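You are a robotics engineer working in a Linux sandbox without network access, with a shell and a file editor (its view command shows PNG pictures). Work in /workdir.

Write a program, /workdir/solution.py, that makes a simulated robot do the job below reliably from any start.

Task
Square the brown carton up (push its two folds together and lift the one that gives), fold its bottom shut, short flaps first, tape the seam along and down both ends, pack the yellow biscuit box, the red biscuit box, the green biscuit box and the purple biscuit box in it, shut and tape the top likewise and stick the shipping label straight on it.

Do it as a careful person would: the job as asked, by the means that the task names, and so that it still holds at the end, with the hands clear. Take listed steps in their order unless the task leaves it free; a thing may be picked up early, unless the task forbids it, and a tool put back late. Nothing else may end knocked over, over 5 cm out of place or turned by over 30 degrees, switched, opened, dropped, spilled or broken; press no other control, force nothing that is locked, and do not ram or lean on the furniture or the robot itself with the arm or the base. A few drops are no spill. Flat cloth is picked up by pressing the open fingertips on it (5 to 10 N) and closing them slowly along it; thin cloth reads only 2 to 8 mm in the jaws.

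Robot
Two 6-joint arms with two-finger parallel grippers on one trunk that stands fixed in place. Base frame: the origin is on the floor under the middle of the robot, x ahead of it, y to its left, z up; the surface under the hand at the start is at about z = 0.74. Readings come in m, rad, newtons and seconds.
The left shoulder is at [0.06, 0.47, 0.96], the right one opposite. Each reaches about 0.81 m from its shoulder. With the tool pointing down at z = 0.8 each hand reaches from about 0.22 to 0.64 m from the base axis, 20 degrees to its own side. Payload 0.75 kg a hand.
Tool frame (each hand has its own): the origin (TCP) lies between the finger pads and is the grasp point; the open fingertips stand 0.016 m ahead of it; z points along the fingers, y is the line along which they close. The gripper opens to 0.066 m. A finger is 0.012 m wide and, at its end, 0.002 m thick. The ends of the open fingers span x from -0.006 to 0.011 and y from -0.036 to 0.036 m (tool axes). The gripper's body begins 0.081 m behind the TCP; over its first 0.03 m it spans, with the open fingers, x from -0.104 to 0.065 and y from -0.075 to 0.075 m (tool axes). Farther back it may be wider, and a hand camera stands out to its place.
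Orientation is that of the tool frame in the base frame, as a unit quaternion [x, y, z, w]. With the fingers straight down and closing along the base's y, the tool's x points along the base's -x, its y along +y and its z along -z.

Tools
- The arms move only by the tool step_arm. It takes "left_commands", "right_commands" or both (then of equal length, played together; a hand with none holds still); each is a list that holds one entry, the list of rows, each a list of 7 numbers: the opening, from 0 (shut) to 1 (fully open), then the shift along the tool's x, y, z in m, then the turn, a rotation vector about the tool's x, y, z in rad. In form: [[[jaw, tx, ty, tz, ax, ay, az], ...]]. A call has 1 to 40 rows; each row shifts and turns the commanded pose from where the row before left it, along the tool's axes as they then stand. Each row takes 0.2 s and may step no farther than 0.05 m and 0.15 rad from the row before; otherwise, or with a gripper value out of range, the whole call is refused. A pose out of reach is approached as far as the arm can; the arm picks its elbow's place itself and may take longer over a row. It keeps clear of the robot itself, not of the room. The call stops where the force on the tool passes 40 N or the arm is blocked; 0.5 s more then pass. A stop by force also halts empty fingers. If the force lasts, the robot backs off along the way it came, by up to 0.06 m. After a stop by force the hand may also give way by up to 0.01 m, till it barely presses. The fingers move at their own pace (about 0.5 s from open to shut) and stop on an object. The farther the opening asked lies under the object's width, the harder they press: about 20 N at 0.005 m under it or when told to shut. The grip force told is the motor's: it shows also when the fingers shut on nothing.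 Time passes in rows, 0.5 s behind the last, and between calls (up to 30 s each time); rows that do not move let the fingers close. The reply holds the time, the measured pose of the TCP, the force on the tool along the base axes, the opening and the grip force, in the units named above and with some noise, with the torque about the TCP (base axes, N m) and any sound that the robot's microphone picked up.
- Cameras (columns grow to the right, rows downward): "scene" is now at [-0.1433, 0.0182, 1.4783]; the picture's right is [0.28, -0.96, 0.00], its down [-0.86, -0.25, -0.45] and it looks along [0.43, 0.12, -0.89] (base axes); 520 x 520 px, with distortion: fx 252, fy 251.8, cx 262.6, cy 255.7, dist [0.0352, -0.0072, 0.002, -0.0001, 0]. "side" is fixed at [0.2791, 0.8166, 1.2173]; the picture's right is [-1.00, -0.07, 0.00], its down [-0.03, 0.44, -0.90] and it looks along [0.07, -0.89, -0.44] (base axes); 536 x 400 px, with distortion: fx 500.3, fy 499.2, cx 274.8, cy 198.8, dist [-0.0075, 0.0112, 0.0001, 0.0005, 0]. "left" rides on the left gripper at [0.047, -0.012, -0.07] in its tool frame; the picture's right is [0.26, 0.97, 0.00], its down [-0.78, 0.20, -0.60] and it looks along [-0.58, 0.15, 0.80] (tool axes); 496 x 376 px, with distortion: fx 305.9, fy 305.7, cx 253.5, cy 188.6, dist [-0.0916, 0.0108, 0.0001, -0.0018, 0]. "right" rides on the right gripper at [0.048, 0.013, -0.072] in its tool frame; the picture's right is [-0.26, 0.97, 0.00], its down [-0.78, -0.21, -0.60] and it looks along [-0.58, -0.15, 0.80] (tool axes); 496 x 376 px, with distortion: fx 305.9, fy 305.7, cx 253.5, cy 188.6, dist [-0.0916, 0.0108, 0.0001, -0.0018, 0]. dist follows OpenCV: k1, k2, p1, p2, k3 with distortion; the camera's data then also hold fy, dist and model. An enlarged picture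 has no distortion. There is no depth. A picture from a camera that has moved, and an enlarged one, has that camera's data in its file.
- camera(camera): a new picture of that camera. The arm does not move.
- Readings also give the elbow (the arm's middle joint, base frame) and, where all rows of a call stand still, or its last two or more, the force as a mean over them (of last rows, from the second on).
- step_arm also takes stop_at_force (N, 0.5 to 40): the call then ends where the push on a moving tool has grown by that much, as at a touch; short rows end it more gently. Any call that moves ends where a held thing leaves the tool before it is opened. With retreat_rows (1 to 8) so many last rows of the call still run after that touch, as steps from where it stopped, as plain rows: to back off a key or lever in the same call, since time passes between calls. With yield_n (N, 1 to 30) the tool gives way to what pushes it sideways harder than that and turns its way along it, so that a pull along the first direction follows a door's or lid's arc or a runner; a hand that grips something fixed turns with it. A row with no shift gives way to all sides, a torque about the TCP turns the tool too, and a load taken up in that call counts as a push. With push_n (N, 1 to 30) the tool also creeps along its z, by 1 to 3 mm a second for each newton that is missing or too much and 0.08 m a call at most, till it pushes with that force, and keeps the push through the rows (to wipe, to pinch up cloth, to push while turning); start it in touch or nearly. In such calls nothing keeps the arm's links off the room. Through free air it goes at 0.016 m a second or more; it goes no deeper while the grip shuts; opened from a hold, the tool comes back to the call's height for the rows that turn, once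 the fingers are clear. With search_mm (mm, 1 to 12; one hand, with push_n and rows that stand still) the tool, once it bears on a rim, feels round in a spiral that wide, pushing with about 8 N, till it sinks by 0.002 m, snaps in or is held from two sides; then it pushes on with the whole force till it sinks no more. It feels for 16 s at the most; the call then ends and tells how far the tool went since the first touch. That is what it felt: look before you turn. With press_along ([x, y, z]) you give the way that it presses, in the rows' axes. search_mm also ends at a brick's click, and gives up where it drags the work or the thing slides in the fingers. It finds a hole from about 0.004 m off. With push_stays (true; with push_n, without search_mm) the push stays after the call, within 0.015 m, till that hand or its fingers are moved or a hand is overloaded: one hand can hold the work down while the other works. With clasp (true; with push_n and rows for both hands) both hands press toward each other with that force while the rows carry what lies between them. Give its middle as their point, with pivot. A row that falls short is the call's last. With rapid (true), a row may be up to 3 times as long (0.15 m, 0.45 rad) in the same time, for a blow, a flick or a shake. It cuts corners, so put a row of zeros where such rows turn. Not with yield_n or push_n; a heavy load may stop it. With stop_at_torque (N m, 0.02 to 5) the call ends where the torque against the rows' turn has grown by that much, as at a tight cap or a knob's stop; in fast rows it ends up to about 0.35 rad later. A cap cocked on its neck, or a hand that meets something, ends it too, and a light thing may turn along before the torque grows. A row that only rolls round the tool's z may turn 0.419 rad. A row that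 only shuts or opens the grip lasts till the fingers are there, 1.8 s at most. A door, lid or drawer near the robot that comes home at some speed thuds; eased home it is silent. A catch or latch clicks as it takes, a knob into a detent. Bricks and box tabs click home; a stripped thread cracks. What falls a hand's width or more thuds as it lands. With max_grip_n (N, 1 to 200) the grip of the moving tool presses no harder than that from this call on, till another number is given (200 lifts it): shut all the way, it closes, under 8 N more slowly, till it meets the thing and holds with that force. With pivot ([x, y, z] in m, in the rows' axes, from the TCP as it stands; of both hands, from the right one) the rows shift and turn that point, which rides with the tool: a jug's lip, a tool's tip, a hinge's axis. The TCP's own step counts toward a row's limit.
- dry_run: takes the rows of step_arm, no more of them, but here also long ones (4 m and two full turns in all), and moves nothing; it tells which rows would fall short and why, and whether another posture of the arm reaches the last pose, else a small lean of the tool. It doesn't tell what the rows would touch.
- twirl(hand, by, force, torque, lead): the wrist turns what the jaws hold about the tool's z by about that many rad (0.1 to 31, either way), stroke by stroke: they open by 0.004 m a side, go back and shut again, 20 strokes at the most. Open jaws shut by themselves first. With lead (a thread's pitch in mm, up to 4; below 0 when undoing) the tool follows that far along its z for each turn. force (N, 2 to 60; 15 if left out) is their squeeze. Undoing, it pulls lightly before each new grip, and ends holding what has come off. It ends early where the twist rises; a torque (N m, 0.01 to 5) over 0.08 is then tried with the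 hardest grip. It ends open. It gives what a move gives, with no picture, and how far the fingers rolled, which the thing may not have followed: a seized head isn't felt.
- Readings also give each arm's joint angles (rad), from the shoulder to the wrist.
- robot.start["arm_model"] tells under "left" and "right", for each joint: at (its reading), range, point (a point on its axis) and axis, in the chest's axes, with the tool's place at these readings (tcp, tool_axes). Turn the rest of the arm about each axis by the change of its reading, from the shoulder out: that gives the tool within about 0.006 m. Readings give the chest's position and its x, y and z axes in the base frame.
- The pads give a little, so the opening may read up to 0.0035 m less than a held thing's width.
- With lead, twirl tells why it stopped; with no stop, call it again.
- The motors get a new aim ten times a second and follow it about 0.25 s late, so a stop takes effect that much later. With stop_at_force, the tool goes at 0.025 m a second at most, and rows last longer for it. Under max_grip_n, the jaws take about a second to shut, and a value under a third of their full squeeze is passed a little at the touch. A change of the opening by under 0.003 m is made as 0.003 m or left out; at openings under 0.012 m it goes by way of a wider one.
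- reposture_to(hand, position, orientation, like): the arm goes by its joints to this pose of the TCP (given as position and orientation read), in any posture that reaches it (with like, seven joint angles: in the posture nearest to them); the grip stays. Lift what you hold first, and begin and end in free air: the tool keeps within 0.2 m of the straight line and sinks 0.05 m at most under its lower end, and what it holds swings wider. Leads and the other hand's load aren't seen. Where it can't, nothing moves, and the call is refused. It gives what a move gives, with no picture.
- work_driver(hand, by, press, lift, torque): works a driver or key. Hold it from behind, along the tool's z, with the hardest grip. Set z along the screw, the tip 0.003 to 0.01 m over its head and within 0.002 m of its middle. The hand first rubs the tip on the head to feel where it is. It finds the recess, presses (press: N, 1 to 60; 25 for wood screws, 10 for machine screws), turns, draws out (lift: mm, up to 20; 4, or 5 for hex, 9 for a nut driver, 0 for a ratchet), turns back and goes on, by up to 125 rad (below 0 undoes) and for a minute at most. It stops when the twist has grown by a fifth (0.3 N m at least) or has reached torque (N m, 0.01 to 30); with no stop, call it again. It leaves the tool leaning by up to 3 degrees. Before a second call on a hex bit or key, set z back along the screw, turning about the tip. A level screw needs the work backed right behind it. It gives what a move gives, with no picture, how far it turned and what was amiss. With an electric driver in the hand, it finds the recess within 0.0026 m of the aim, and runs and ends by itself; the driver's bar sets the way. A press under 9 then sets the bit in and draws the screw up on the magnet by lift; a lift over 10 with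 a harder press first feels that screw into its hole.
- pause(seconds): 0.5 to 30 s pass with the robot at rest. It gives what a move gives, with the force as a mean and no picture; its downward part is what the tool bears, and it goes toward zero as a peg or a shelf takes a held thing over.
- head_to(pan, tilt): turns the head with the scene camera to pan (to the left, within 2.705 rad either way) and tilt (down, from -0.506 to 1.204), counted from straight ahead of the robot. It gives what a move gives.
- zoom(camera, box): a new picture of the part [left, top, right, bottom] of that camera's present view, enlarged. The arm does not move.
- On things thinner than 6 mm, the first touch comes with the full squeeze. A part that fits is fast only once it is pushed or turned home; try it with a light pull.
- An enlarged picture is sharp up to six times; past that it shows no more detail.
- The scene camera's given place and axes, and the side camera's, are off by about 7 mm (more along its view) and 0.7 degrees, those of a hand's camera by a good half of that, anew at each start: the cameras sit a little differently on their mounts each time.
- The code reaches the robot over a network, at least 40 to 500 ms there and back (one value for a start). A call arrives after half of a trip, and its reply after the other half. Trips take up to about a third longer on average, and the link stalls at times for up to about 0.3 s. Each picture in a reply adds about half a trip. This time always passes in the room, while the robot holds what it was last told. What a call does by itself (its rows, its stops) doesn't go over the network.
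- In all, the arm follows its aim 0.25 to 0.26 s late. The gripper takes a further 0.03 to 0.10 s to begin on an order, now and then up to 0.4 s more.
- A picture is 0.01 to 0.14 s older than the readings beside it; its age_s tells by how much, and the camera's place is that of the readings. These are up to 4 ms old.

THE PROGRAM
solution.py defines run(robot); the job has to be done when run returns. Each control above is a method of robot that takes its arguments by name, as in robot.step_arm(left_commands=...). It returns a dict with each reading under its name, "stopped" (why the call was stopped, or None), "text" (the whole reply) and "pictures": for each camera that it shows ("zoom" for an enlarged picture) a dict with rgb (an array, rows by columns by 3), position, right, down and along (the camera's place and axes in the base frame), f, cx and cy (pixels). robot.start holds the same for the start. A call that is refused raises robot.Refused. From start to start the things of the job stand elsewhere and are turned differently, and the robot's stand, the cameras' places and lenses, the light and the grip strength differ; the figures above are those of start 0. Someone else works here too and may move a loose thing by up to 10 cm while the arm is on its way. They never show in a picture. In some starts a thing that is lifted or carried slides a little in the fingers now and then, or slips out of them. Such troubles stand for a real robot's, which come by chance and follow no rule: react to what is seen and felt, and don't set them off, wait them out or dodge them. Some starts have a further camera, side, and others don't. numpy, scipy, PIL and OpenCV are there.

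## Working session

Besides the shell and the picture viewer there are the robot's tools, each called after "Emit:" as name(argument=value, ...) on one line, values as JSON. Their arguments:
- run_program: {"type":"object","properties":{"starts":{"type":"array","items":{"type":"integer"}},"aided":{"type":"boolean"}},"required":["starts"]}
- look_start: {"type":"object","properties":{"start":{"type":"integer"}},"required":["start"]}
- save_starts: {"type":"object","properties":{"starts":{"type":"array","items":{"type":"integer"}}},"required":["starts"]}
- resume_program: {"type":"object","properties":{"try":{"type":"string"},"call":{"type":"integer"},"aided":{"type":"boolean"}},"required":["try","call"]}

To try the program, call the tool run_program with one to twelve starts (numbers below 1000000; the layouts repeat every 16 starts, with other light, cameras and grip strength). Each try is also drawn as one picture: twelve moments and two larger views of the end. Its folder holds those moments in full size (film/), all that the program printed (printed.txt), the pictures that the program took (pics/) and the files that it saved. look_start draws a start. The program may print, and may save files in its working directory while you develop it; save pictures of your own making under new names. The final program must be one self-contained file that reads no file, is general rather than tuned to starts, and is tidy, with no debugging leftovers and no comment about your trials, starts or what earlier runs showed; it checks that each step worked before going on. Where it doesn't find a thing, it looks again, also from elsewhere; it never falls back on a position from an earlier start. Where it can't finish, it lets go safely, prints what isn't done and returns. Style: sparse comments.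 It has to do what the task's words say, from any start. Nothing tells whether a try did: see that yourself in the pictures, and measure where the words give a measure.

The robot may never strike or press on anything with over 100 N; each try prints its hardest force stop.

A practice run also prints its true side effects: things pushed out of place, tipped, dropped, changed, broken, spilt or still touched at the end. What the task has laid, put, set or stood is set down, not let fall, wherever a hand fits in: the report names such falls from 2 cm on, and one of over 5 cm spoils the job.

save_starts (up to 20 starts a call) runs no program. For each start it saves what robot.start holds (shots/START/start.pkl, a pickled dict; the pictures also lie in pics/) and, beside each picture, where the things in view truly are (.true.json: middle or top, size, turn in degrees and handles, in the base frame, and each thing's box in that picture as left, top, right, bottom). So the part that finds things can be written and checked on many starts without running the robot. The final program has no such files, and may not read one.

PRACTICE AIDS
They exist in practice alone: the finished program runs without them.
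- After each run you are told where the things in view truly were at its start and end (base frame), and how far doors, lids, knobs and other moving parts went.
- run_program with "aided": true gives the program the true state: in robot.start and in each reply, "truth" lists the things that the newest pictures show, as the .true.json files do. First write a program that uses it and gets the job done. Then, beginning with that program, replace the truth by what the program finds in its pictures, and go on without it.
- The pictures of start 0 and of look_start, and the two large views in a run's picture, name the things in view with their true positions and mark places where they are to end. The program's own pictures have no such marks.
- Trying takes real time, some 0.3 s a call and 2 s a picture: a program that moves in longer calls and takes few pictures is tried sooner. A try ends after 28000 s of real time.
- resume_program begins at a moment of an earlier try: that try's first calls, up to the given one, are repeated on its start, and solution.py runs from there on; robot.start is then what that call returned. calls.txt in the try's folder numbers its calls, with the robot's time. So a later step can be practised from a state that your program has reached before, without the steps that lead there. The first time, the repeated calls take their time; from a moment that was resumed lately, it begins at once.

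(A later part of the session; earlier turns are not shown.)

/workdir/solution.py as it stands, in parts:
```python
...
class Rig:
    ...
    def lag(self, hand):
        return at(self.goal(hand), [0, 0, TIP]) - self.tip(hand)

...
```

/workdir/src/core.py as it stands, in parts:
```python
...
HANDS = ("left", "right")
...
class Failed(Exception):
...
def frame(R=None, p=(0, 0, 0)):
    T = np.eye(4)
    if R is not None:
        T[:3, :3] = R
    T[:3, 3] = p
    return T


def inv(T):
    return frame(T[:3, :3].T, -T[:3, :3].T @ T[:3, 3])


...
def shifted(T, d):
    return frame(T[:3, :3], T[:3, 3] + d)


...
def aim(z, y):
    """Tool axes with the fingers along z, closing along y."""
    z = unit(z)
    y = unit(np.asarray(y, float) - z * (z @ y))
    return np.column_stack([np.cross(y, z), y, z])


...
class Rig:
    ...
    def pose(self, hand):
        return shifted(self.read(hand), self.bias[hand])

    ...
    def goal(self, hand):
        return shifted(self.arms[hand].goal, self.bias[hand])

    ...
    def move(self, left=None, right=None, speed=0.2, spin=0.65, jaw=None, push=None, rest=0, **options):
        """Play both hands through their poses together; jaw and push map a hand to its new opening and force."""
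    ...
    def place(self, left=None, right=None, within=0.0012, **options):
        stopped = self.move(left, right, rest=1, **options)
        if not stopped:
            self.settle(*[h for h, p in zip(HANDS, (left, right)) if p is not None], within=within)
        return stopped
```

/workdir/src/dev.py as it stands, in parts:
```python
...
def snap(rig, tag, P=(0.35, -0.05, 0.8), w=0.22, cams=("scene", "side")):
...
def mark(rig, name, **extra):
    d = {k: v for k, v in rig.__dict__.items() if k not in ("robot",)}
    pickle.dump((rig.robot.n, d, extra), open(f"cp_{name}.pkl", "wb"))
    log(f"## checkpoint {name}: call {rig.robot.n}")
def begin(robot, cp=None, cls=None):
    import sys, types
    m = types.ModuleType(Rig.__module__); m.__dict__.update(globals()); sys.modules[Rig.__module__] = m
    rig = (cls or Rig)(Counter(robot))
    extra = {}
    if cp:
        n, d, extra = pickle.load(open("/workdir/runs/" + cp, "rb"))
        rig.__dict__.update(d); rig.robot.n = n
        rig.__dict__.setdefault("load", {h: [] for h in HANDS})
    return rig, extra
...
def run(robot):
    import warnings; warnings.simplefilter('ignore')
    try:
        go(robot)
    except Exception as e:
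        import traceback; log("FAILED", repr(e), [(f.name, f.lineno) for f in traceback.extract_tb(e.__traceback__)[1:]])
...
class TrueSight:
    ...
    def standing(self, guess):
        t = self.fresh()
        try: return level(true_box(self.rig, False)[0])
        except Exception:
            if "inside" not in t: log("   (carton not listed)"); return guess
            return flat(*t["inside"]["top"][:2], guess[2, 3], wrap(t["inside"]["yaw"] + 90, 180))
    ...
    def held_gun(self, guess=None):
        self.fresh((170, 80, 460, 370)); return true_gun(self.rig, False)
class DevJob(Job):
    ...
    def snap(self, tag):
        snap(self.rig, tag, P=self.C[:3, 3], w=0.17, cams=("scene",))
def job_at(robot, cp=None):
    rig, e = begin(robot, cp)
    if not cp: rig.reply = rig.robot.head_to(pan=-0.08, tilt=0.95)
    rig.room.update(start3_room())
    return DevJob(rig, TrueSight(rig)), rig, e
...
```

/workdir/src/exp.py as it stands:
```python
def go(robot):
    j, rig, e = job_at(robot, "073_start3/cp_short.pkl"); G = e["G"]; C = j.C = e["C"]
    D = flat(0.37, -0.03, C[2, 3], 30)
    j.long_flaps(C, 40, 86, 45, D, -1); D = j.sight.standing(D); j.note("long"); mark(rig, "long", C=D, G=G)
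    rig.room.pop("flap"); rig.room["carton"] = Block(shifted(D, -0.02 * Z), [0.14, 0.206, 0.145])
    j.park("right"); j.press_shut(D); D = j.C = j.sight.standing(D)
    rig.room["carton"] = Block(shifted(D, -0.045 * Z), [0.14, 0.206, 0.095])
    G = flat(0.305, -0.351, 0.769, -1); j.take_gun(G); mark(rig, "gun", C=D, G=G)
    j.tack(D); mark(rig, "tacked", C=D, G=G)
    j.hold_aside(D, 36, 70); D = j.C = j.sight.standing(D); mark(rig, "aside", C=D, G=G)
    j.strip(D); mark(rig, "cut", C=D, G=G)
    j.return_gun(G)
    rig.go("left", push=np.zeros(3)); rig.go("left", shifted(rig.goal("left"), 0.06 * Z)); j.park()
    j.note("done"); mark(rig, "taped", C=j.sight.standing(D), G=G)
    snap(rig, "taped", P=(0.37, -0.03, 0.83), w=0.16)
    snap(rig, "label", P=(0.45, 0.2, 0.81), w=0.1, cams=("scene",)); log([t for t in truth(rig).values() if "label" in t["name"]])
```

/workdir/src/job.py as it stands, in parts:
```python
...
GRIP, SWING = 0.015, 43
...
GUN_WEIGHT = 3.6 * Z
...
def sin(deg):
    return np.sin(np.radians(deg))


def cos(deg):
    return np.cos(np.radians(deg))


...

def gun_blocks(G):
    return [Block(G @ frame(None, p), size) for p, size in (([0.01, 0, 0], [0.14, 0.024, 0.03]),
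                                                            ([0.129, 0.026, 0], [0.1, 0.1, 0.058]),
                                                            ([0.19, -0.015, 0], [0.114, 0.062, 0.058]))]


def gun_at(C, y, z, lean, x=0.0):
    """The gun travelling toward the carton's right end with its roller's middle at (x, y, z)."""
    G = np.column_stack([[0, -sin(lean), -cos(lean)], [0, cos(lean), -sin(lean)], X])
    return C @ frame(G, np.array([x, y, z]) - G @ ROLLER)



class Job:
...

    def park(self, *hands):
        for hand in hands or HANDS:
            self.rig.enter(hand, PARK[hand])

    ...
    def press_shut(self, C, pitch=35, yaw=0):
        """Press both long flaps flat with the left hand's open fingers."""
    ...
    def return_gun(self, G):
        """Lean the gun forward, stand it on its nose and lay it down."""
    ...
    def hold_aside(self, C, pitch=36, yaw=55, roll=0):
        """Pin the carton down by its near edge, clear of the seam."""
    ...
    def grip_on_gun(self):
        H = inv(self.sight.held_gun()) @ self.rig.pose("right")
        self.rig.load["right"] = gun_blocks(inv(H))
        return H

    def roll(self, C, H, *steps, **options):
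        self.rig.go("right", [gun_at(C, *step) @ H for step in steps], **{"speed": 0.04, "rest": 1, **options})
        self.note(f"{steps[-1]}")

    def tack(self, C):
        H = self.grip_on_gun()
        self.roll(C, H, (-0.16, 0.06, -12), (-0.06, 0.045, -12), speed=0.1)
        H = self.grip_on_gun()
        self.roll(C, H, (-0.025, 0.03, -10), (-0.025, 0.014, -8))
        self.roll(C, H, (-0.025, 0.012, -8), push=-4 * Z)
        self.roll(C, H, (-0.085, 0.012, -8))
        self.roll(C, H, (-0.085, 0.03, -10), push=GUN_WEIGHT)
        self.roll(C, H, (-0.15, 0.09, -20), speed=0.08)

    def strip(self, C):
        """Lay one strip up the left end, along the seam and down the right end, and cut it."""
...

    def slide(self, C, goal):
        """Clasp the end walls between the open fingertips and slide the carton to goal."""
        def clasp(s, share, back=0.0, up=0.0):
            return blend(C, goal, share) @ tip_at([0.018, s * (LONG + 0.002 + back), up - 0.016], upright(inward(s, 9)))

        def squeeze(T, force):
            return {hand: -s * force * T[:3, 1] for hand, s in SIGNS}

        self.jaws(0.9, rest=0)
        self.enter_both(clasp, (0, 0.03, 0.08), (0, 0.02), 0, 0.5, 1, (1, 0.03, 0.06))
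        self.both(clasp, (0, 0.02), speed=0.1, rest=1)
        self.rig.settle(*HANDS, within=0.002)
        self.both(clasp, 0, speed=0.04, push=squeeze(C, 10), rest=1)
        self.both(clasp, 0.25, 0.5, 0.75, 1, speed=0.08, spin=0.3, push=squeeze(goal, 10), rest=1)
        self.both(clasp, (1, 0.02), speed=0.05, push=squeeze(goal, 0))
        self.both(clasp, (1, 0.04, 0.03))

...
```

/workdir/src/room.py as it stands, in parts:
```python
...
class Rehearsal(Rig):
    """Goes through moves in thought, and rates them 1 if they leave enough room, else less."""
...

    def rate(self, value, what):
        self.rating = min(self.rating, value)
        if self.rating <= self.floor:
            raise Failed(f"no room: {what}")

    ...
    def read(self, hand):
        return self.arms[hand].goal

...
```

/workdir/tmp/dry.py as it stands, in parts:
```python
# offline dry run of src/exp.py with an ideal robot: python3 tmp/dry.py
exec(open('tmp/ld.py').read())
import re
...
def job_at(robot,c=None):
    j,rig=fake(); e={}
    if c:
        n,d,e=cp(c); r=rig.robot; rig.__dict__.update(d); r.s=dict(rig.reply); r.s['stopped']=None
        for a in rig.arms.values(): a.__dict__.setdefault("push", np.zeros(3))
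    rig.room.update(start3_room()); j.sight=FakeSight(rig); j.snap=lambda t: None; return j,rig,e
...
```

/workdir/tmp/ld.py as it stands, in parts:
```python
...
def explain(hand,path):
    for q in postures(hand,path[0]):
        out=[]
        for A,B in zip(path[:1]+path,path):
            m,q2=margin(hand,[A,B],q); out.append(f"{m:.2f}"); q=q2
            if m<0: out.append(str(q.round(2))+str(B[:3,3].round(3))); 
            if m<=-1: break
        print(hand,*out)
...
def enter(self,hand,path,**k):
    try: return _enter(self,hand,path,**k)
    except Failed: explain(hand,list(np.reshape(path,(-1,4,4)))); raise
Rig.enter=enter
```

```bash
cd /workdir && CUT=900 ./L 3 520 's*.png' | sed 's/ fb=90//; s/ lb=90//; s/ rb=90//'
```

```text
runs/074_start3
365 short over: lag [ -4 11 -13] [ 0 -16 -12] o 0.0 0.0 box [ 0.275 -0.017 0.787] yaw 0 bt=-6 ft=-40 lt=134 rt=135 
369 short: lag [ 1 1 -12] [ -2 2 -12] o 0.0 0.0 box [ 0.274 -0.018 0.787] yaw 1 z[ 0. -0. 1.] bt=-1 ft=-40 lt=81 rt=81 
## checkpoint short: call 371
380 pinched: lag [-1 0 4] [ 0 0 -1] o 2.7 2.7 box [ 0.279 -0.017 0.787] yaw 3 bt=0 ft=-40 lt=81 rt=81 
383 slid: lag [ 0 0 -1] [ 3 -3 2] o 2.3 2.3 box [ 0.31 -0.024 0.789] yaw 31 z[ 0.01 -0. 1. ] bt=-0 ft=-3 lt=81 rt=81 
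 ?? call 385 ["left hand out of reach, approached as far as the arm can: row 18 (row 18: the arm would meet the robot's body; short by 0.003 m and 0.07 rad)"]
385 bent: lag [0 0 0] [0 0 0] o 3.9 5.1 box [ 0.315 -0.022 0.788] yaw 36 z[0.01 0. 1. ] bt=48 ft=46 lt=86 rt=86 
 ?? call 388 ["left hand out of reach, approached as far as the arm can: row 1 (row 1: the arm would meet the robot's body; short by 0.013 m and 0.105 rad)"]
391 long: lag [ 0 -3 6] [ 4 0 10] o 26.1 25.7 box [ 0.311 -0.019 0.788] yaw 43 bt=29 ft=18 lt=84 rt=84 
## checkpoint long: call 392
393 rated 1.00: lag [ 0 -1 5] [-5 2 -3] o 26.1 25.7 box [ 0.311 -0.019 0.788] yaw 43 bt=29 ft=18 lt=84 rt=84 
 !! call 398 step_arm stopped: stopped in row 5 (left hand): the force on the tool passed its limit at 43 N (the readings are from after the stop); the commanded pose is now the measured one 
400 pressed: lag [-9 -8 7] [0 0 0] o 39.8 25.7 box [ 0.301 -0.041 0.789] yaw 44 z[-0.01 0.02 1. ] bt=72 ft=-36 lt=97 rt=88 
410 gripped: lag [-8 -8 9] [-1 0 0] o 38.6 22.2 box [ 0.3 -0.041 0.79 ] yaw 44 z[-0.01 0.02 1. ] bt=73 ft=-36 lt=99 rt=88 
413 hanging: lag [-7 -8 9] [0 5 4] o 38.6 21.8 box [ 0.3 -0.041 0.79 ] yaw 44 z[-0.02 0.02 1. ] bt=73 ft=-37 lt=99 rt=88 psi -26 pry 2 roller [-128 -358 10] lean 18 
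415 swung: lag [-7 -8 9] [0 4 6] o 38.6 21.8 box [ 0.3 -0.04 0.79] yaw 44 z[-0.02 0.02 1. ] bt=73 ft=-37 lt=100 rt=88 psi 40 pry 1 roller [-190 -288 54] lean 1 
## checkpoint gun: call 416
418 (-0.06, 0.045, -12): lag [-7 -8 9] [-4 2 8] o 38.6 21.8 box [ 0.3 -0.04 0.79] yaw 44 z[-0.02 0.02 1. ] bt=73 ft=-37 lt=100 rt=88 psi 40 pry 0 roller [ -1 -71 35] lean -11 
421 (-0.025, 0.014, -8): lag [-2 -8 14] [-6 2 -3] o 40.6 21.8 box [ 0.302 -0.039 0.788] yaw 46 bt=88 ft=-38 lt=105 rt=90 psi 41 pry -1 roller [ 3 -37 15] lean -7 
423 (-0.025, 0.012, -8): lag [ 1 -7 15] [-5 1 -1] o 40.2 21.8 box [ 0.302 -0.039 0.787] yaw 46 z[ 0. -0. 1.] bt=90 ft=-33 lt=107 rt=92 psi 42 pry -1 roller [ 2 -37 12] lean -6 
425 (-0.085, 0.012, -8): lag [ 1 -7 15] [0 0 0] o 40.2 21.8 box [ 0.302 -0.039 0.787] yaw 46 z[ 0. -0. 1.] bt=91 ft=-32 lt=107 rt=93 psi 40 pry 0 roller [ 1 -86 11] lean -8 
427 (-0.085, 0.03, -10): lag [ 2 -7 15] [-2 4 6] o 39.8 21.8 box [ 0.302 -0.039 0.787] yaw 46 bt=91 ft=-31 lt=107 rt=93 psi 40 pry 0 roller [ -5 -93 24] lean -9 
429 (-0.15, 0.09, -20): lag [ 2 -7 15] [-4 6 8] o 39.8 21.8 box [ 0.302 -0.039 0.787] yaw 46 bt=91 ft=-31 lt=107 rt=93 psi 40 pry 0 roller [ -2 -159 86] lean -20 
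## checkpoint tacked: call 430
430 rated 0.84: lag [ 2 -7 15] [-4 6 8] o 39.8 21.8 box [ 0.302 -0.039 0.787] yaw 46 bt=91 ft=-31 lt=107 rt=93 psi 40 pry 0 roller [ -2 -159 86] lean -20 
 ?? call 440 ["left hand out of reach, approached as far as the arm can: row 4 (row 4: the arm would meet the robot's body; short by 0.007 m and 0.017 rad)"]
440 pinned: lag [0 0 0] [-5 6 7] o 0.0 21.8 box [ 0.286 -0.078 0.787] yaw 18 bt=90 ft=-6 lt=90 rt=90 psi 40 pry 1 roller [ 1 -158 87] lean -20 
## checkpoint aside: call 442
444 (0.145, 0.05, -24): lag [0 0 0] [-2 4 7] o 0.0 21.8 box [ 0.286 -0.078 0.787] yaw 18 bt=90 ft=21 lt=90 rt=90 psi 37 pry -1 roller [ 7 129 31] lean -21 
447 (0.14, -0.035, -8): lag [0 0 0] [-3 4 8] o 0.0 21.8 box [ 0.286 -0.078 0.787] yaw 18 bt=90 ft=21 lt=90 rt=90 psi 38 pry -1 roller [ 2 130 -45] lean -6 
450 (0.06, -0.035, 3): lag [0 0 0] [ 15 -11 3] o 0.0 23.8 box [ 0.286 -0.078 0.787] yaw 18 bt=90 ft=21 lt=90 rt=90 psi 37 pry 6 roller [ -8 115 -44] lean -7 heard: rip
452 (0.06, 0, 3): lag [1 0 0] [ 14 -10 2] o 0.0 24.2 box [ 0.286 -0.078 0.787] yaw 18 bt=90 ft=21 lt=90 rt=90 psi 37 pry 6 roller [ -8 116 -9] lean -7 
454 (0.075, 0.02, 0): lag [1 0 0] [ 1 -3 7] o 0.0 23.4 box [ 0.286 -0.078 0.787] yaw 18 bt=90 ft=21 lt=90 rt=90 psi 36 pry 6 roller [ 5 107 9] lean -6 
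456 (0.08, 0.012, -4): lag [1 0 0] [ 9 -7 22] o 0.0 23.0 box [ 0.286 -0.078 0.787] yaw 18 bt=90 ft=21 lt=90 rt=90 psi 35 pry 5 roller [ -4 116 -12] lean -10 
 !! call 458 step_arm stopped: stopped in row 15 (right hand): the force on the tool passed its limit at 40 N (the readings are from after the stop); the commanded pose is now the measured one 
458 (-0.09, 0.012, -10): lag [0 0 0] [0 0 0] o 0.0 26.5 box [ 0.296 -0.112 0.787] yaw 17 z[ 0. -0. 1.] bt=89 ft=21 lt=90 rt=90 psi 35 pry 8 roller [-29 83 -9] lean -19 stopped in row 15 (right hand): the force on the tool passed its limit at 40 N (the readings are from after the stop); the commanded pose is now the measured one 
 !! call 460 step_arm stopped: stopped in row 9 (right hand): the force on the tool passed its limit at 40 N (the readings are from after the stop); the commanded pose is now the measured one 
460 (-0.095, 0.028, -15): lag [0 0 0] [0 0 0] o 0.0 26.5 box [ 0.296 -0.113 0.787] yaw 17 z[ 0. -0. 1.] bt=64 ft=21 lt=88 rt=88 psi 33 pry 8 roller [-37 91 1] lean -25 stopped in row 9 (right hand): the force on the tool passed its limit at 40 N (the readings are from after the stop); the commanded pose is now the measured one 
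 !! call 463 step_arm stopped: stopped in row 5 (right hand): the force on the tool passed its limit at 40 N (the readings are from after the stop); the commanded pose is now the measured one heard: snap
463 (-0.135, -0.012, -80): lag [0 0 0] [0 0 0] o 0.0 26.5 box [ 0.296 -0.113 0.787] yaw 17 z[ 0. -0. 1.] bt=53 ft=21 lt=87 rt=87 psi 27 pry 7 roller [-34 102 5] lean -32 stopped in row 5 (right hand): the force on the tool passed its limit at 40 N (the readings are from after the stop); the commanded pose is now the measured one heard: snap
466 bear -0.115: lag [ 4 -12 32] [ 6 -14 -4] o 0.0 21.8 box [ 0.438 -0.278 0.787] yaw 50 z[ 0. -0. 1.] bt=80 ft=21 lt=89 rt=89 psi 25 pry 2 roller [ 20 -107 -20] lean -75 
468 bear -0.100: lag [ 4 -12 32] [ 2 -6 -2] o 0.0 21.8 box [ 0.438 -0.278 0.787] yaw 50 z[ 0. -0. 1.] bt=85 ft=21 lt=89 rt=89 psi 28 pry 2 roller [ 17 -101 -25] lean -75 
470 bear -0.093: lag [ 4 -12 32] [ 1 -5 -2] o 0.0 21.8 box [ 0.438 -0.278 0.787] yaw 50 z[ 0. -0. 1.] bt=88 ft=21 lt=90 rt=90 psi 28 pry 2 roller [ 16 -98 -30] lean -74 
472 bear -0.087: lag [ 4 -12 32] [ 0 -3 -2] o 0.0 21.8 box [ 0.438 -0.278 0.787] yaw 50 z[ 0. -0. 1.] bt=89 ft=21 lt=90 rt=90 psi 29 pry 1 roller [ 16 -96 -31] lean -73 
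474 (np.float64(-0.08423195032315418), -0.033, -80): lag [ 4 -12 32] [-3 -2 -8] o 0.0 22.6 box [ 0.438 -0.278 0.787] yaw 50 bt=90 ft=21 lt=90 rt=90 psi 30 pry 6 roller [ 17 -86 -23] lean -79 
477 (-0.2, 0.03, -55): lag [ 5 -14 35] [-1 3 4] o 0.0 21.8 box [ 0.469 -0.313 0.787] yaw 62 bt=51 ft=21 lt=87 rt=87 psi 36 pry 1 roller [ -13 -226 9] lean -47 
## checkpoint cut: call 478
479 swung back: lag [ 5 -15 35] [-3 2 2] o 0.0 21.8 box [ 0.554 -0.333 0.787] yaw 78 z[ 0. -0. 1.] bt=50 ft=21 lt=87 rt=87 psi 79 pry 0 roller [ 20 -344 -24] lean -1 
481 nose: lag [ 5 -15 35] [ -8 -3 -20] o 0.0 23.4 box [ 0.556 -0.334 0.787] yaw 79 z[ 0. -0. 1.] bt=50 ft=21 lt=87 rt=87 psi 91 pry -9 roller [ -18 -369 -92] lean 5 
483 half: lag [ 5 -15 36] [-4 11 1] o 0.0 25.0 box [ 0.556 -0.334 0.787] yaw 79 z[ 0. -0. 1.] bt=50 ft=21 lt=87 rt=87 psi 64 pry -11 roller [-152 -342 -90] lean 1 
485 laid: lag [ 4 -15 36] [-34 -12 -19] o 0.0 32.4 box [ 0.556 -0.334 0.787] yaw 79 z[ 0. -0. 1.] bt=50 ft=21 lt=87 rt=87 psi 89 pry -26 roller [-221 -346 -72] lean 38 
492 done: lag [ 11 -10 2] [-4 6 -1] o 0.0 52.6 
## checkpoint taped: call 494
```

View /workdir/tmp/m.png

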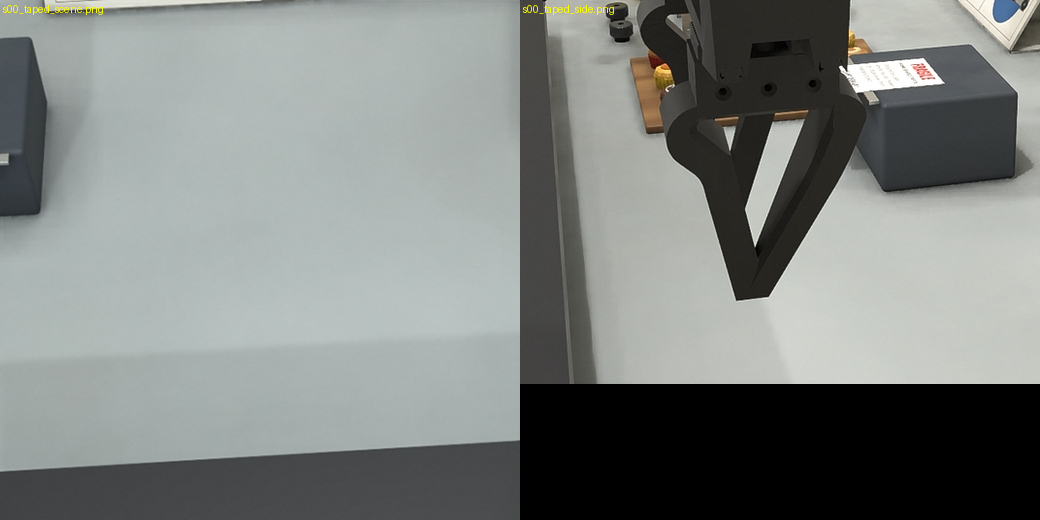

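```bash
cd /workdir && cat > B <<'EOF'
#!/bin/bash
# dry-run and build; on failure leave a program that does nothing
cd /workdir
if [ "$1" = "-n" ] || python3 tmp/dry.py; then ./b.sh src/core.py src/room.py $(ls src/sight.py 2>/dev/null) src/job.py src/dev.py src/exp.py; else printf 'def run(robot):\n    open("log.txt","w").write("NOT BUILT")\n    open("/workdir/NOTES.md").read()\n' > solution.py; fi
EOF
chmod +x B && python3 - <<'EOF'
s=open('src/job.py').read()
old=s[s.index("    def rate(self"):s.index("    def park")]
new='''    def choose(self, step, choices):
        """The first of the choices with which a step leaves enough room, else the one that leaves most."""
        rating, best = -1.0, None
        for choice in choices:
            trial = Job(Rehearsal(self.rig, rating), None)
            try:
                step(trial, *choice)
            except Failed:
                continue
            rating, best = trial.rig.rating, choice
            if rating >= 1:
                break
        self.note(f"rated {rating:.2f} {best}")
        if best is None:
            raise Failed("no way was found within reach")
        return best

    def note(self, tag):
        pass

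'''
s=s.replace(old,new)
s=s.replace('''        H = inv(self.sight.held_gun()) @ self.rig.pose("right")
''','''        H = inv(self.sight.held_gun()) @ self.rig.pose("right") if self.sight else HANGING
''')
s=s.replace('''def gun_blocks(G)''','''HANGING = frame(aim([cos(SWING), 0, sin(SWING)], Y), [GRIP, 0, 0]) @ frame(None, [-0.004, 0, -0.012])


def gun_blocks(G)''')
open('src/job.py','w').write(s)
s=open('tmp/dry.py').read().replace('''        for a in rig.arms.values(): a.__dict__.setdefault("push", np.zeros(3))''','''        rig.__dict__.setdefault("load", {h: [] for h in HANDS})''');open('tmp/dry.py','w').write(s)
s=open('tmp/ld.py').read().replace("    except Failed: explain(","    except Failed:\n        if type(self) is Rig: explain(").replace("(-1,4,4)))); raise","(-1,4,4))))\n        raise");open('tmp/ld.py','w').write(s)
s=open('src/exp.py').read()
s=s.replace("j.press_shut(D);","j.press_shut(D, *j.choose(lambda t, *a: t.press_shut(D, *a), [(p, w) for w in (0, 8, -8, 15, -15) for p in (35, 28, 42, 48)]));")
s=s.replace("j.hold_aside(D, 36, 70);","j.hold_aside(D, *j.choose(lambda t, *a: (t.hold_aside(D, *a), t.strip(D)), [(p, w) for p in (36, 30, 42) for w in (70, 55, 85)]));")
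open('src/exp.py','w').write(s)
EOF
./B
```

```text
rated 1.00 (28, 0)
rated 0.96 (36, 70)
[{'name': 'shipping label', 'centre': [0.433, 0.2, 0.815], 'size': [0.06, 0.09, 0.0], 'yaw': -90.0, 'tilt': 0, 'foot_top_z': [0.814, 0.816]}]
dry ok
```

Emit:
resume_program(try="073_start3", call=371, aided=true)

```text
start 3: the program ran to its end; ended at 871 s after 124 calls; force stops 0; side effects: none; picture: runs/075_start3/film.png
truly, at the start (base frame, m): brown carton middle [0.33, 0.002, 0.742], turned -90.0 degrees; yellow biscuit box middle [0.529, 0.051, 0.756], turned -179.0 degrees; brown carton inside top [0.29, 0.002, 0.811], turned -90.0 degrees; red biscuit box middle [0.515, -0.021, 0.756], turned -1.0 degrees; green biscuit box middle [0.515, -0.105, 0.756], turned 1.0 degrees; purple biscuit box middle [0.541, -0.204, 0.756], turned 139.0 degrees; shipping label middle [0.433, 0.2, 0.815], turned -90.0 degrees; brown carton back wall middle [0.33, -0.132, 0.75], turned to 178.0 degrees (shut 90.0, open 0.0); brown carton right wall middle [0.33, -0.165, 0.744], turned to 2.0 degrees (shut 90.0, open 0.0); brown carton back bottom flap middle [0.25, -0.132, 0.75], turned to 0.0 degrees (shut 90.0, open 0.0); brown carton back top flap middle [0.41, -0.132, 0.75], turned to 0.0 degrees (shut 90.0, open 0.0); brown carton right bottom flap middle [0.254, -0.165, 0.744], turned to -0.0 degrees (shut 90.0, open 0.0); brown carton right top flap middle [0.406, -0.165, 0.744], turned to -0.0 degrees (shut 90.0, open 0.0); brown carton left bottom flap middle [0.254, 0.035, 0.748], turned to 0.0 degrees (shut 90.0, open 0.0); brown carton front bottom flap middle [0.25, 0.002, 0.742], turned to 0.0 degrees (shut 90.0, open 0.0); red tape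 gun middle [0.383, -0.327, 0.769], turned 0.0 degrees
truly, at the end (base frame, m): brown carton middle [0.438, 0.005, 0.787], turned -61.0 degrees; brown carton inside top [0.377, -0.029, 0.748], turned -61.0 degrees; red biscuit box middle [0.389, -0.027, 0.793], turned 25.0 degrees; green biscuit box middle [0.393, -0.017, 0.76], turned 24.0 degrees; purple biscuit box middle [0.426, -0.08, 0.764], turned 24.0 degrees; shipping label middle [0.433, 0.2, 0.815], turned -90.0 degrees; chocolate tart middle [0.283, 0.337, 0.759], turned -90.0 degrees; baked pineapple tart middle [0.283, 0.395, 0.759], turned 4.0 degrees; cashew cookie middle [0.283, 0.453, 0.759], turned -90.0 degrees; cashew cookie middle [0.341, 0.337, 0.759], turned 4.0 degrees; chocolate tart middle [0.341, 0.395, 0.759], turned -43.0 degrees; baked pineapple tart middle [0.341, 0.453, 0.759], turned 51.0 degrees; tart board middle [0.37, 0.395, 0.744], turned -90.0 degrees; cashew cookie middle [0.399, 0.337, 0.759], turned 51.0 degrees; chocolate tart middle [0.399, 0.395, 0.759], turned 51.0 degrees; red tape gun middle [0.412, -0.338, 0.769], turned -2.0 degrees
truly, parts that move: brown carton back wall turns from 90 (shut) to 0 (open) degrees: 178 at the start, 90 to 178 on the way, 90 at the end; brown carton right wall turns from 90 (shut) to 0 (open) degrees: 2 at the start, 2 to 90 on the way, 90 at the end; brown carton back bottom flap turns from 90 (shut) to 0 (open) degrees: 0 at the start, 0 to 0 on the way, 0 at the end; brown carton back top flap turns from 90 (shut) to 0 (open) degrees: 0 at the start, -1.2 to 90.4 on the way, 90.3 at the end; brown carton right bottom flap turns from 90 (shut) to 0 (open) degrees: -0 at the start, -0 to 89.7 on the way, 89.7 at the end; brown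 carton right top flap turns from 90 (shut) to 0 (open) degrees: -0 at the start, -0 to 90.3 on the way, 90 at the end; brown carton left bottom flap turns from 90 (shut) to 0 (open) degrees: 0 at the start, 0 to 89.7 on the way, 89.7 at the end; brown carton front bottom flap turns from 90 (shut) to 0 (open) degrees: 0 at the start, 0 to 90 on the way, 90 at the end
```

```bash
cd /workdir && CUT=900 ./L 3 520 's*.png' | sed 's/ fb=90//; s/ lb=90//; s/ rb=90//'
```

```text
runs/075_start3
380 pinched: lag [1 1 3] [0 0 0] o 2.7 2.7 box [ 0.277 -0.017 0.788] yaw 1 z[ 0.01 -0. 1. ] bt=2 ft=-41 lt=81 rt=81 
383 slid: lag [3 1 1] [1 0 1] o 2.7 2.3 box [ 0.371 -0.029 0.787] yaw 29 z[ 0. -0. 1.] bt=2 ft=-1 lt=81 rt=81 
385 bent: lag [ 0 0 -2] [-1 -1 -5] o 4.7 4.3 box [ 0.378 -0.03 0.787] yaw 29 bt=75 ft=77 lt=89 rt=89 
391 long: lag [-1 0 -2] [ 1 -1 1] o 26.5 26.5 box [ 0.377 -0.028 0.787] yaw 29 z[ 0. -0. 1.] th 90.0 bt=42 ft=43 lt=86 rt=86 
## checkpoint long: call 392
393 rated 1.00 (28, 0): lag [-1 0 -3] [ 0 1 -2] o 26.5 26.5 box [ 0.377 -0.028 0.787] yaw 29 z[ 0. -0. 1.] th 90.0 bt=42 ft=43 lt=86 rt=86 
402 pressed: lag [-4 0 -1] [ 3 0 -1] o 42.5 26.5 box [ 0.377 -0.028 0.787] yaw 29 z[ 0. -0. 1.] th 90.0 bt=89 ft=90 lt=90 rt=90 
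412 gripped: lag [-4 0 -1] [-1 -1 0] o 42.5 22.2 box [ 0.377 -0.028 0.787] yaw 29 z[ 0. -0. 1.] th 90.0 bt=90 ft=90 lt=90 rt=90 
415 hanging: lag [-4 1 -1] [0 1 4] o 42.5 21.8 box [ 0.377 -0.028 0.787] yaw 29 z[ 0. -0. 1.] th 90.0 bt=90 ft=90 lt=90 rt=90 psi -27 pry 1 roller [-101 -349 12] lean 13 
417 swung: lag [-4 1 -1] [0 3 8] o 42.5 21.8 box [ 0.377 -0.028 0.787] yaw 29 z[ 0. -0. 1.] th 90.0 bt=90 ft=90 lt=90 rt=90 psi 40 pry 1 roller [-180 -298 54] lean -1 
## checkpoint gun: call 418
420 (-0.06, 0.045, -12): lag [-4 1 -1] [-1 2 7] o 42.5 21.8 box [ 0.377 -0.028 0.787] yaw 29 z[ 0. -0. 1.] th 90.0 bt=90 ft=90 lt=90 rt=90 psi 40 pry 0 roller [ -6 -69 36] lean -11 
423 (-0.025, 0.014, -8): lag [-4 1 -1] [-1 1 -2] o 42.5 21.8 box [ 0.377 -0.028 0.787] yaw 29 z[ 0. -0. 1.] th 90.0 bt=90 ft=90 lt=90 rt=90 psi 40 pry 0 roller [ 0 -29 14] lean -8 heard: rip
425 (-0.025, 0.012, -8): lag [-4 1 -1] [-1 -1 -4] o 42.5 21.8 box [ 0.377 -0.028 0.787] yaw 29 z[ 0. -0. 1.] th 90.0 bt=90 ft=90 lt=90 rt=90 psi 42 pry 0 roller [ -1 -28 13] lean -8 
427 (-0.085, 0.012, -8): lag [-4 1 -1] [ 4 -2 -2] o 42.5 21.8 box [ 0.377 -0.028 0.787] yaw 29 z[ 0. -0. 1.] th 90.0 bt=90 ft=90 lt=90 rt=90 psi 40 pry 0 roller [ -1 -80 13] lean -9 heard: rip
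429 (-0.085, 0.03, -10): lag [-4 1 -1] [ 2 1 10] o 42.5 21.8 box [ 0.377 -0.028 0.787] yaw 29 z[ 0. -0. 1.] th 90.0 bt=90 ft=90 lt=90 rt=90 psi 40 pry 0 roller [ -8 -87 21] lean -10 heard: rip
431 (-0.15, 0.09, -20): lag [-4 1 -1] [-1 2 8] o 42.5 21.8 box [ 0.377 -0.028 0.787] yaw 29 z[ 0. -0. 1.] th 90.0 bt=90 ft=90 lt=90 rt=90 psi 40 pry 0 roller [ -2 -153 85] lean -20 heard: snap
## checkpoint tacked: call 432
432 rated 0.94 (36, 70): lag [-4 1 -1] [-1 2 8] o 42.5 21.8 box [ 0.377 -0.028 0.787] yaw 29 z[ 0. -0. 1.] th 90.0 bt=90 ft=90 lt=90 rt=90 psi 40 pry 0 roller [ -3 -153 86] lean -20 heard: snap
441 pinned: lag [-3 1 -9] [-2 2 7] o 0.0 21.8 box [ 0.377 -0.029 0.787] yaw 29 th 90.0 bt=90 ft=90 lt=90 rt=90 psi 41 pry 0 roller [ -2 -153 87] lean -20 
## checkpoint aside: call 443
445 (0.145, 0.05, -24): lag [-3 1 -9] [ 2 2 10] o 0.0 21.8 box [ 0.377 -0.029 0.787] yaw 29 th 90.0 bt=90 ft=90 lt=90 rt=90 psi 41 pry -1 roller [ -9 134 32] lean -21 
448 (0.14, -0.035, -8): lag [-3 1 -9] [-1 4 8] o 0.0 21.8 box [ 0.377 -0.029 0.787] yaw 29 th 90.0 bt=90 ft=90 lt=90 rt=90 psi 40 pry -1 roller [ -2 131 -46] lean -7 
451 (0.06, -0.035, 3): lag [-3 1 -9] [ 22 -12 9] o 0.0 23.4 box [ 0.377 -0.029 0.787] yaw 29 th 90.0 bt=90 ft=90 lt=90 rt=90 psi 40 pry 6 roller [-11 115 -49] lean -5 heard: rip
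453 (0.06, 0, 3): lag [-3 1 -9] [ 21 -12 8] o 0.0 23.8 box [ 0.377 -0.029 0.787] yaw 29 th 90.0 bt=90 ft=90 lt=90 rt=90 psi 41 pry 6 roller [-12 114 -13] lean -5 heard: snap, rip
455 (0.075, 0.02, 0): lag [-3 1 -9] [ 8 -5 11] o 0.0 23.4 box [ 0.377 -0.029 0.787] yaw 29 th 90.0 bt=90 ft=90 lt=90 rt=90 psi 40 pry 6 roller [ -4 110 7] lean -6 
457 (0.08, 0.012, -4): lag [-3 1 -9] [14 -8 34] o 0.0 22.6 box [ 0.377 -0.029 0.787] yaw 29 th 90.0 bt=90 ft=90 lt=90 rt=90 psi 38 pry 5 roller [-10 115 -23] lean -9 
459 (-0.09, 0.012, -10): lag [ 9 12 -9] [ 19 -23 16] o 0.0 39.8 box [ 0.377 -0.029 0.787] yaw 29 z[ 0. -0. 1.] th 90.0 bt=90 ft=90 lt=90 rt=90 psi 41 pry 24 roller [-19 57 29] lean -39 heard: rip
461 (-0.095, 0.028, -15): lag [-1 3 -9] [ 0 2 12] o 0.0 21.8 box [ 0.377 -0.029 0.787] yaw 29 z[ 0. -0. 1.] th 90.0 bt=90 ft=90 lt=90 rt=90 psi 45 pry 0 roller [-25 -93 19] lean -16 heard: snap
464 (-0.135, -0.012, -80): lag [-1 3 -9] [ 1 -1 5] o 0.0 21.8 box [ 0.377 -0.029 0.787] yaw 29 z[ 0. -0. 1.] th 90.0 bt=90 ft=90 lt=90 rt=90 psi 44 pry -1 roller [ 6 -143 -17] lean -78 
466 bear -0.115: lag [-1 4 -9] [ 4 -10 7] o 0.0 21.8 box [ 0.377 -0.029 0.787] yaw 29 th 90.0 bt=90 ft=90 lt=90 rt=90 psi 43 pry -2 roller [ 5 -116 -25] lean -77 
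468 bear -0.104: lag [-1 4 -9] [ 4 -6 7] o 0.0 23.0 box [ 0.377 -0.029 0.787] yaw 29 th 90.0 bt=90 ft=90 lt=90 rt=90 psi 44 pry -7 roller [ 3 -117 -43] lean -72 heard: rip
470 bear -0.097: lag [-1 4 -9] [ 1 -1 6] o 0.0 23.4 box [ 0.377 -0.029 0.787] yaw 29 th 90.0 bt=90 ft=90 lt=90 rt=90 psi 45 pry -7 roller [ 1 -117 -44] lean -72 
472 (np.float64(-0.09702846275227033), -0.033, -80): lag [-1 4 -9] [ 2 -2 5] o 0.0 23.4 box [ 0.377 -0.029 0.787] yaw 29 th 90.0 bt=90 ft=90 lt=90 rt=90 psi 44 pry -7 roller [ 4 -116 -64] lean -72 heard: snap, rip
475 (-0.2, 0.03, -55): lag [-1 3 -9] [ 0 1 10] o 0.0 23.4 box [ 0.377 -0.029 0.787] yaw 29 th 90.0 bt=90 ft=90 lt=90 rt=90 psi 46 pry -6 roller [ -5 -224 8] lean -49 heard: snap
## checkpoint cut: call 476
477 swung back: lag [-1 3 -9] [ 0 -1 4] o 0.0 21.8 box [ 0.377 -0.029 0.787] yaw 29 th 90.0 bt=90 ft=90 lt=90 rt=90 psi 48 pry -1 roller [ -33 -400 2] lean 14 
479 nose: lag [-1 3 -9] [-2 -6 -4] o 0.0 21.8 box [ 0.377 -0.029 0.787] yaw 29 th 90.0 bt=90 ft=90 lt=90 rt=90 psi 36 pry -2 roller [ 9 -428 -69] lean 24 
481 half: lag [-1 3 -9] [1 2 3] o 0.0 21.8 box [ 0.377 -0.029 0.787] yaw 29 th 90.0 bt=90 ft=90 lt=90 rt=90 psi -30 pry -2 roller [ -3 -422 -66] lean 37 
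483 laid: lag [-1 3 -9] [ 0 -2 -2] o 0.0 21.8 box [ 0.377 -0.029 0.787] yaw 29 th 90.0 bt=90 ft=90 lt=90 rt=90 
490 done: lag [ 6 -1 0] [1 0 1] o 0.0 52.6 
## checkpoint taped: call 492
[{'name': 'shipping label', 'centre': [0.433, 0.2, 0.815], 'size': [0.06, 0.09, 0.0], 'yaw': -90.0, 'tilt': 0, 'foot_top_z': [0.814, 0.816]}]
```

View /workdir/tmp/m.png

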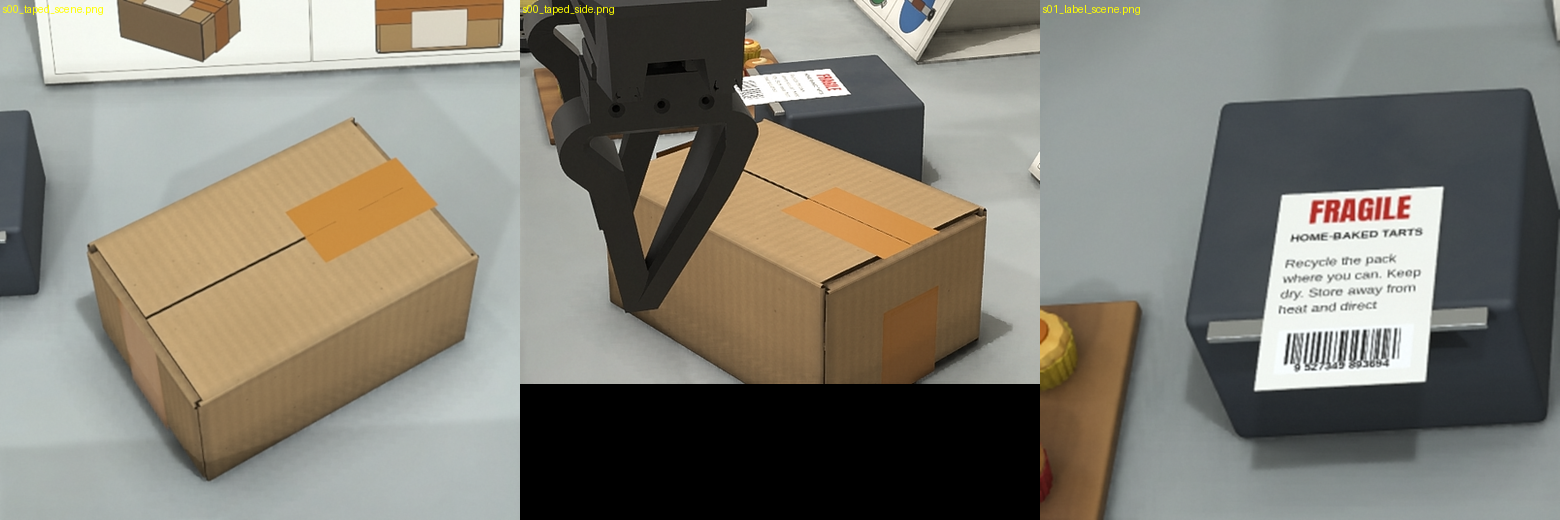

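```bash
cd /workdir
python3 - <<'EOF'
s=open('src/job.py').read()
old=s[s.index("    def tack(self"):s.index("    def slide")]
new='''    def poise(self, C, *steps, **options):
        """Carry the gun through free air, see how it hangs and set its roller right; returns the grip."""
        H = self.grip
        self.rig.go("right", [gun_at(C, *step) @ H for step in steps], **{"speed": 0.1, "spin": 0.5, "rest": 1, **options})
        H = self.grip = self.grip_on_gun()
        self.rig.place(right=gun_at(C, *steps[-1]) @ H, speed=0.06, within=0.002)
        self.note(f"poised {steps[-1]}")
        return H

    def tack(self, C):
        self.grip = self.grip_on_gun()
        H = self.poise(C, (-0.16, 0.07, -12), (-0.04, 0.045, -10))
        self.roll(C, H, (-0.025, 0.03, -10), (-0.025, 0.016, -8))
        self.roll(C, H, (-0.025, 0.012, -8), push=-4 * Z)
        self.roll(C, H, (-0.085, 0.012, -8))
        self.roll(C, H, (-0.085, 0.03, -10), push=GUN_WEIGHT)
        self.roll(C, H, (-0.15, 0.09, -20), speed=0.08)

    def strip(self, C):
        """Lay one strip up the left end, along the seam and down the right end, and cut it."""
        rig, along = self.rig, C[:3, 1]
        self.grip = self.grip_on_gun()
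        self.poise(C, (0, 0.07, -20), (0.145, 0.05, -20))
        H = self.poise(C, (0.145, 0, -15), (0.135, -0.038, -8), speed=0.06)
        self.roll(C, H, (0.1, -0.038, -4), (0.08, -0.038, 0), (0.06, -0.038, 3))
        self.roll(C, H, (0.06, -0.02, 3), (0.06, -0.004, 3))
        H = self.poise(C, (0.115, -0.004, -6), (0.12, 0.03, -8), (0.1, 0.035, -8), speed=0.05)
        self.roll(C, H, (0.088, 0.028, -6), (0.088, 0.012, -4), push=-6 * Z)
        self.roll(C, H, (-0.09, 0.012, -10))
        self.roll(C, H, (-0.095, 0.028, -15), push=GUN_WEIGHT)
        self.poise(C, (-0.115, 0.04, -40), (-0.13, 0.035, -60), (-0.135, 0.03, -80))
        H = self.poise(C, (-0.13, -0.006, -80), speed=0.06)
        y = -0.115
        for _ in range(4):
            rig.move(right=gun_at(C, y, -0.006, -80) @ H, push={"right": GUN_WEIGHT + 6 * along, "left": -22 * Z - 4 * along}, speed=0.04, rest=1)
            self.note(f"bear {y:.3f}")
            ahead = -rig.lag("right") @ along
            if ahead < 0.003:
                break
            y += ahead
        self.roll(C, H, (y, -0.027, -80))
        rig.move(right=gun_at(C, y - 0.025, -0.025, -80) @ H, push={"right": GUN_WEIGHT, "left": -22 * Z}, speed=0.04)
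        self.roll(C, H, (-0.2, 0.03, -55), speed=0.08)

'''
s=s.replace(old,new)
open('src/job.py','w').write(s)
EOF
cat > src/exp.py <<'EOF'
def go(robot):
    j, rig, e = job_at(robot, "075_start3/cp_aside.pkl"); G = e["G"]; D = j.C = e["C"]
    j.strip(D); mark(rig, "cut", C=D, G=G)
    j.return_gun(G)
    rig.go("left", push=np.zeros(3)); rig.go("left", shifted(rig.goal("left"), 0.06 * Z)); j.park()
    j.note("done"); mark(rig, "taped", C=j.sight.standing(D), G=G)
    snap(rig, "taped", P=(0.37, -0.03, 0.83), w=0.16)
EOF
./B
```

```text
dry ok
```

Emit:
resume_program(try="075_start3", call=443, aided=true)

```text
start 3: the program ran to its end; ended at 888 s after 67 calls; force stops 0; side effects: none; picture: runs/076_start3/film.png
truly, at the start (base frame, m): brown carton middle [0.33, 0.002, 0.742], turned -90.0 degrees; yellow biscuit box middle [0.529, 0.051, 0.756], turned -179.0 degrees; brown carton inside top [0.29, 0.002, 0.811], turned -90.0 degrees; red biscuit box middle [0.515, -0.021, 0.756], turned -1.0 degrees; green biscuit box middle [0.515, -0.105, 0.756], turned 1.0 degrees; purple biscuit box middle [0.541, -0.204, 0.756], turned 139.0 degrees; shipping label middle [0.433, 0.2, 0.815], turned -90.0 degrees; brown carton back wall middle [0.33, -0.132, 0.75], turned to 178.0 degrees (shut 90.0, open 0.0); brown carton right wall middle [0.33, -0.165, 0.744], turned to 2.0 degrees (shut 90.0, open 0.0); brown carton back bottom flap middle [0.25, -0.132, 0.75], turned to 0.0 degrees (shut 90.0, open 0.0); brown carton back top flap middle [0.41, -0.132, 0.75], turned to 0.0 degrees (shut 90.0, open 0.0); brown carton right bottom flap middle [0.254, -0.165, 0.744], turned to -0.0 degrees (shut 90.0, open 0.0); brown carton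 right top flap middle [0.406, -0.165, 0.744], turned to -0.0 degrees (shut 90.0, open 0.0); brown carton left bottom flap middle [0.254, 0.035, 0.748], turned to 0.0 degrees (shut 90.0, open 0.0); brown carton front bottom flap middle [0.25, 0.002, 0.742], turned to 0.0 degrees (shut 90.0, open 0.0); red tape gun middle [0.383, -0.327, 0.769], turned 0.0 degrees
truly, at the end (base frame, m): brown carton middle [0.438, 0.006, 0.787], turned -61.0 degrees; brown carton inside top [0.377, -0.028, 0.748], turned -61.0 degrees; red biscuit box middle [0.388, -0.027, 0.793], turned 25.0 degrees; green biscuit box middle [0.393, -0.017, 0.76], turned 24.0 degrees; purple biscuit box middle [0.425, -0.079, 0.764], turned 24.0 degrees; shipping label middle [0.433, 0.2, 0.815], turned -90.0 degrees; chocolate tart middle [0.283, 0.337, 0.759], turned -90.0 degrees; baked pineapple tart middle [0.283, 0.395, 0.759], turned 4.0 degrees; cashew cookie middle [0.283, 0.453, 0.759], turned -90.0 degrees; cashew cookie middle [0.341, 0.337, 0.759], turned 4.0 degrees; chocolate tart middle [0.341, 0.395, 0.759], turned -43.0 degrees; baked pineapple tart middle [0.341, 0.453, 0.759], turned 51.0 degrees; tart board middle [0.37, 0.395, 0.744], turned -90.0 degrees; cashew cookie middle [0.399, 0.337, 0.759], turned 51.0 degrees; chocolate tart middle [0.399, 0.395, 0.759], turned 51.0 degrees; red tape gun middle [0.407, -0.342, 0.769], turned -1.0 degrees
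truly, parts that move: brown carton back wall turns from 90 (shut) to 0 (open) degrees: 178 at the start, 90 to 178 on the way, 90 at the end; brown carton right wall turns from 90 (shut) to 0 (open) degrees: 2 at the start, 2 to 90 on the way, 90 at the end; brown carton back bottom flap turns from 90 (shut) to 0 (open) degrees: 0 at the start, 0 to 0 on the way, 0 at the end; brown carton back top flap turns from 90 (shut) to 0 (open) degrees: 0 at the start, -1.2 to 90.4 on the way, 90.3 at the end; brown carton right bottom flap turns from 90 (shut) to 0 (open) degrees: -0 at the start, -0 to -0 on the way, -0 at the end; brown carton right top flap turns from 90 (shut) to 0 (open) degrees: -0 at the start, -0 to 90 on the way, 90 at the end; brown carton left bottom flap turns from 90 (shut) to 0 (open) degrees: 0 at the start, 0 to 89.7 on the way, 89.7 at the end; brown carton front bottom flap turns from 90 (shut) to 0 (open) degrees: 0 at the start, 0 to 0 on the way, 0 at the end
```

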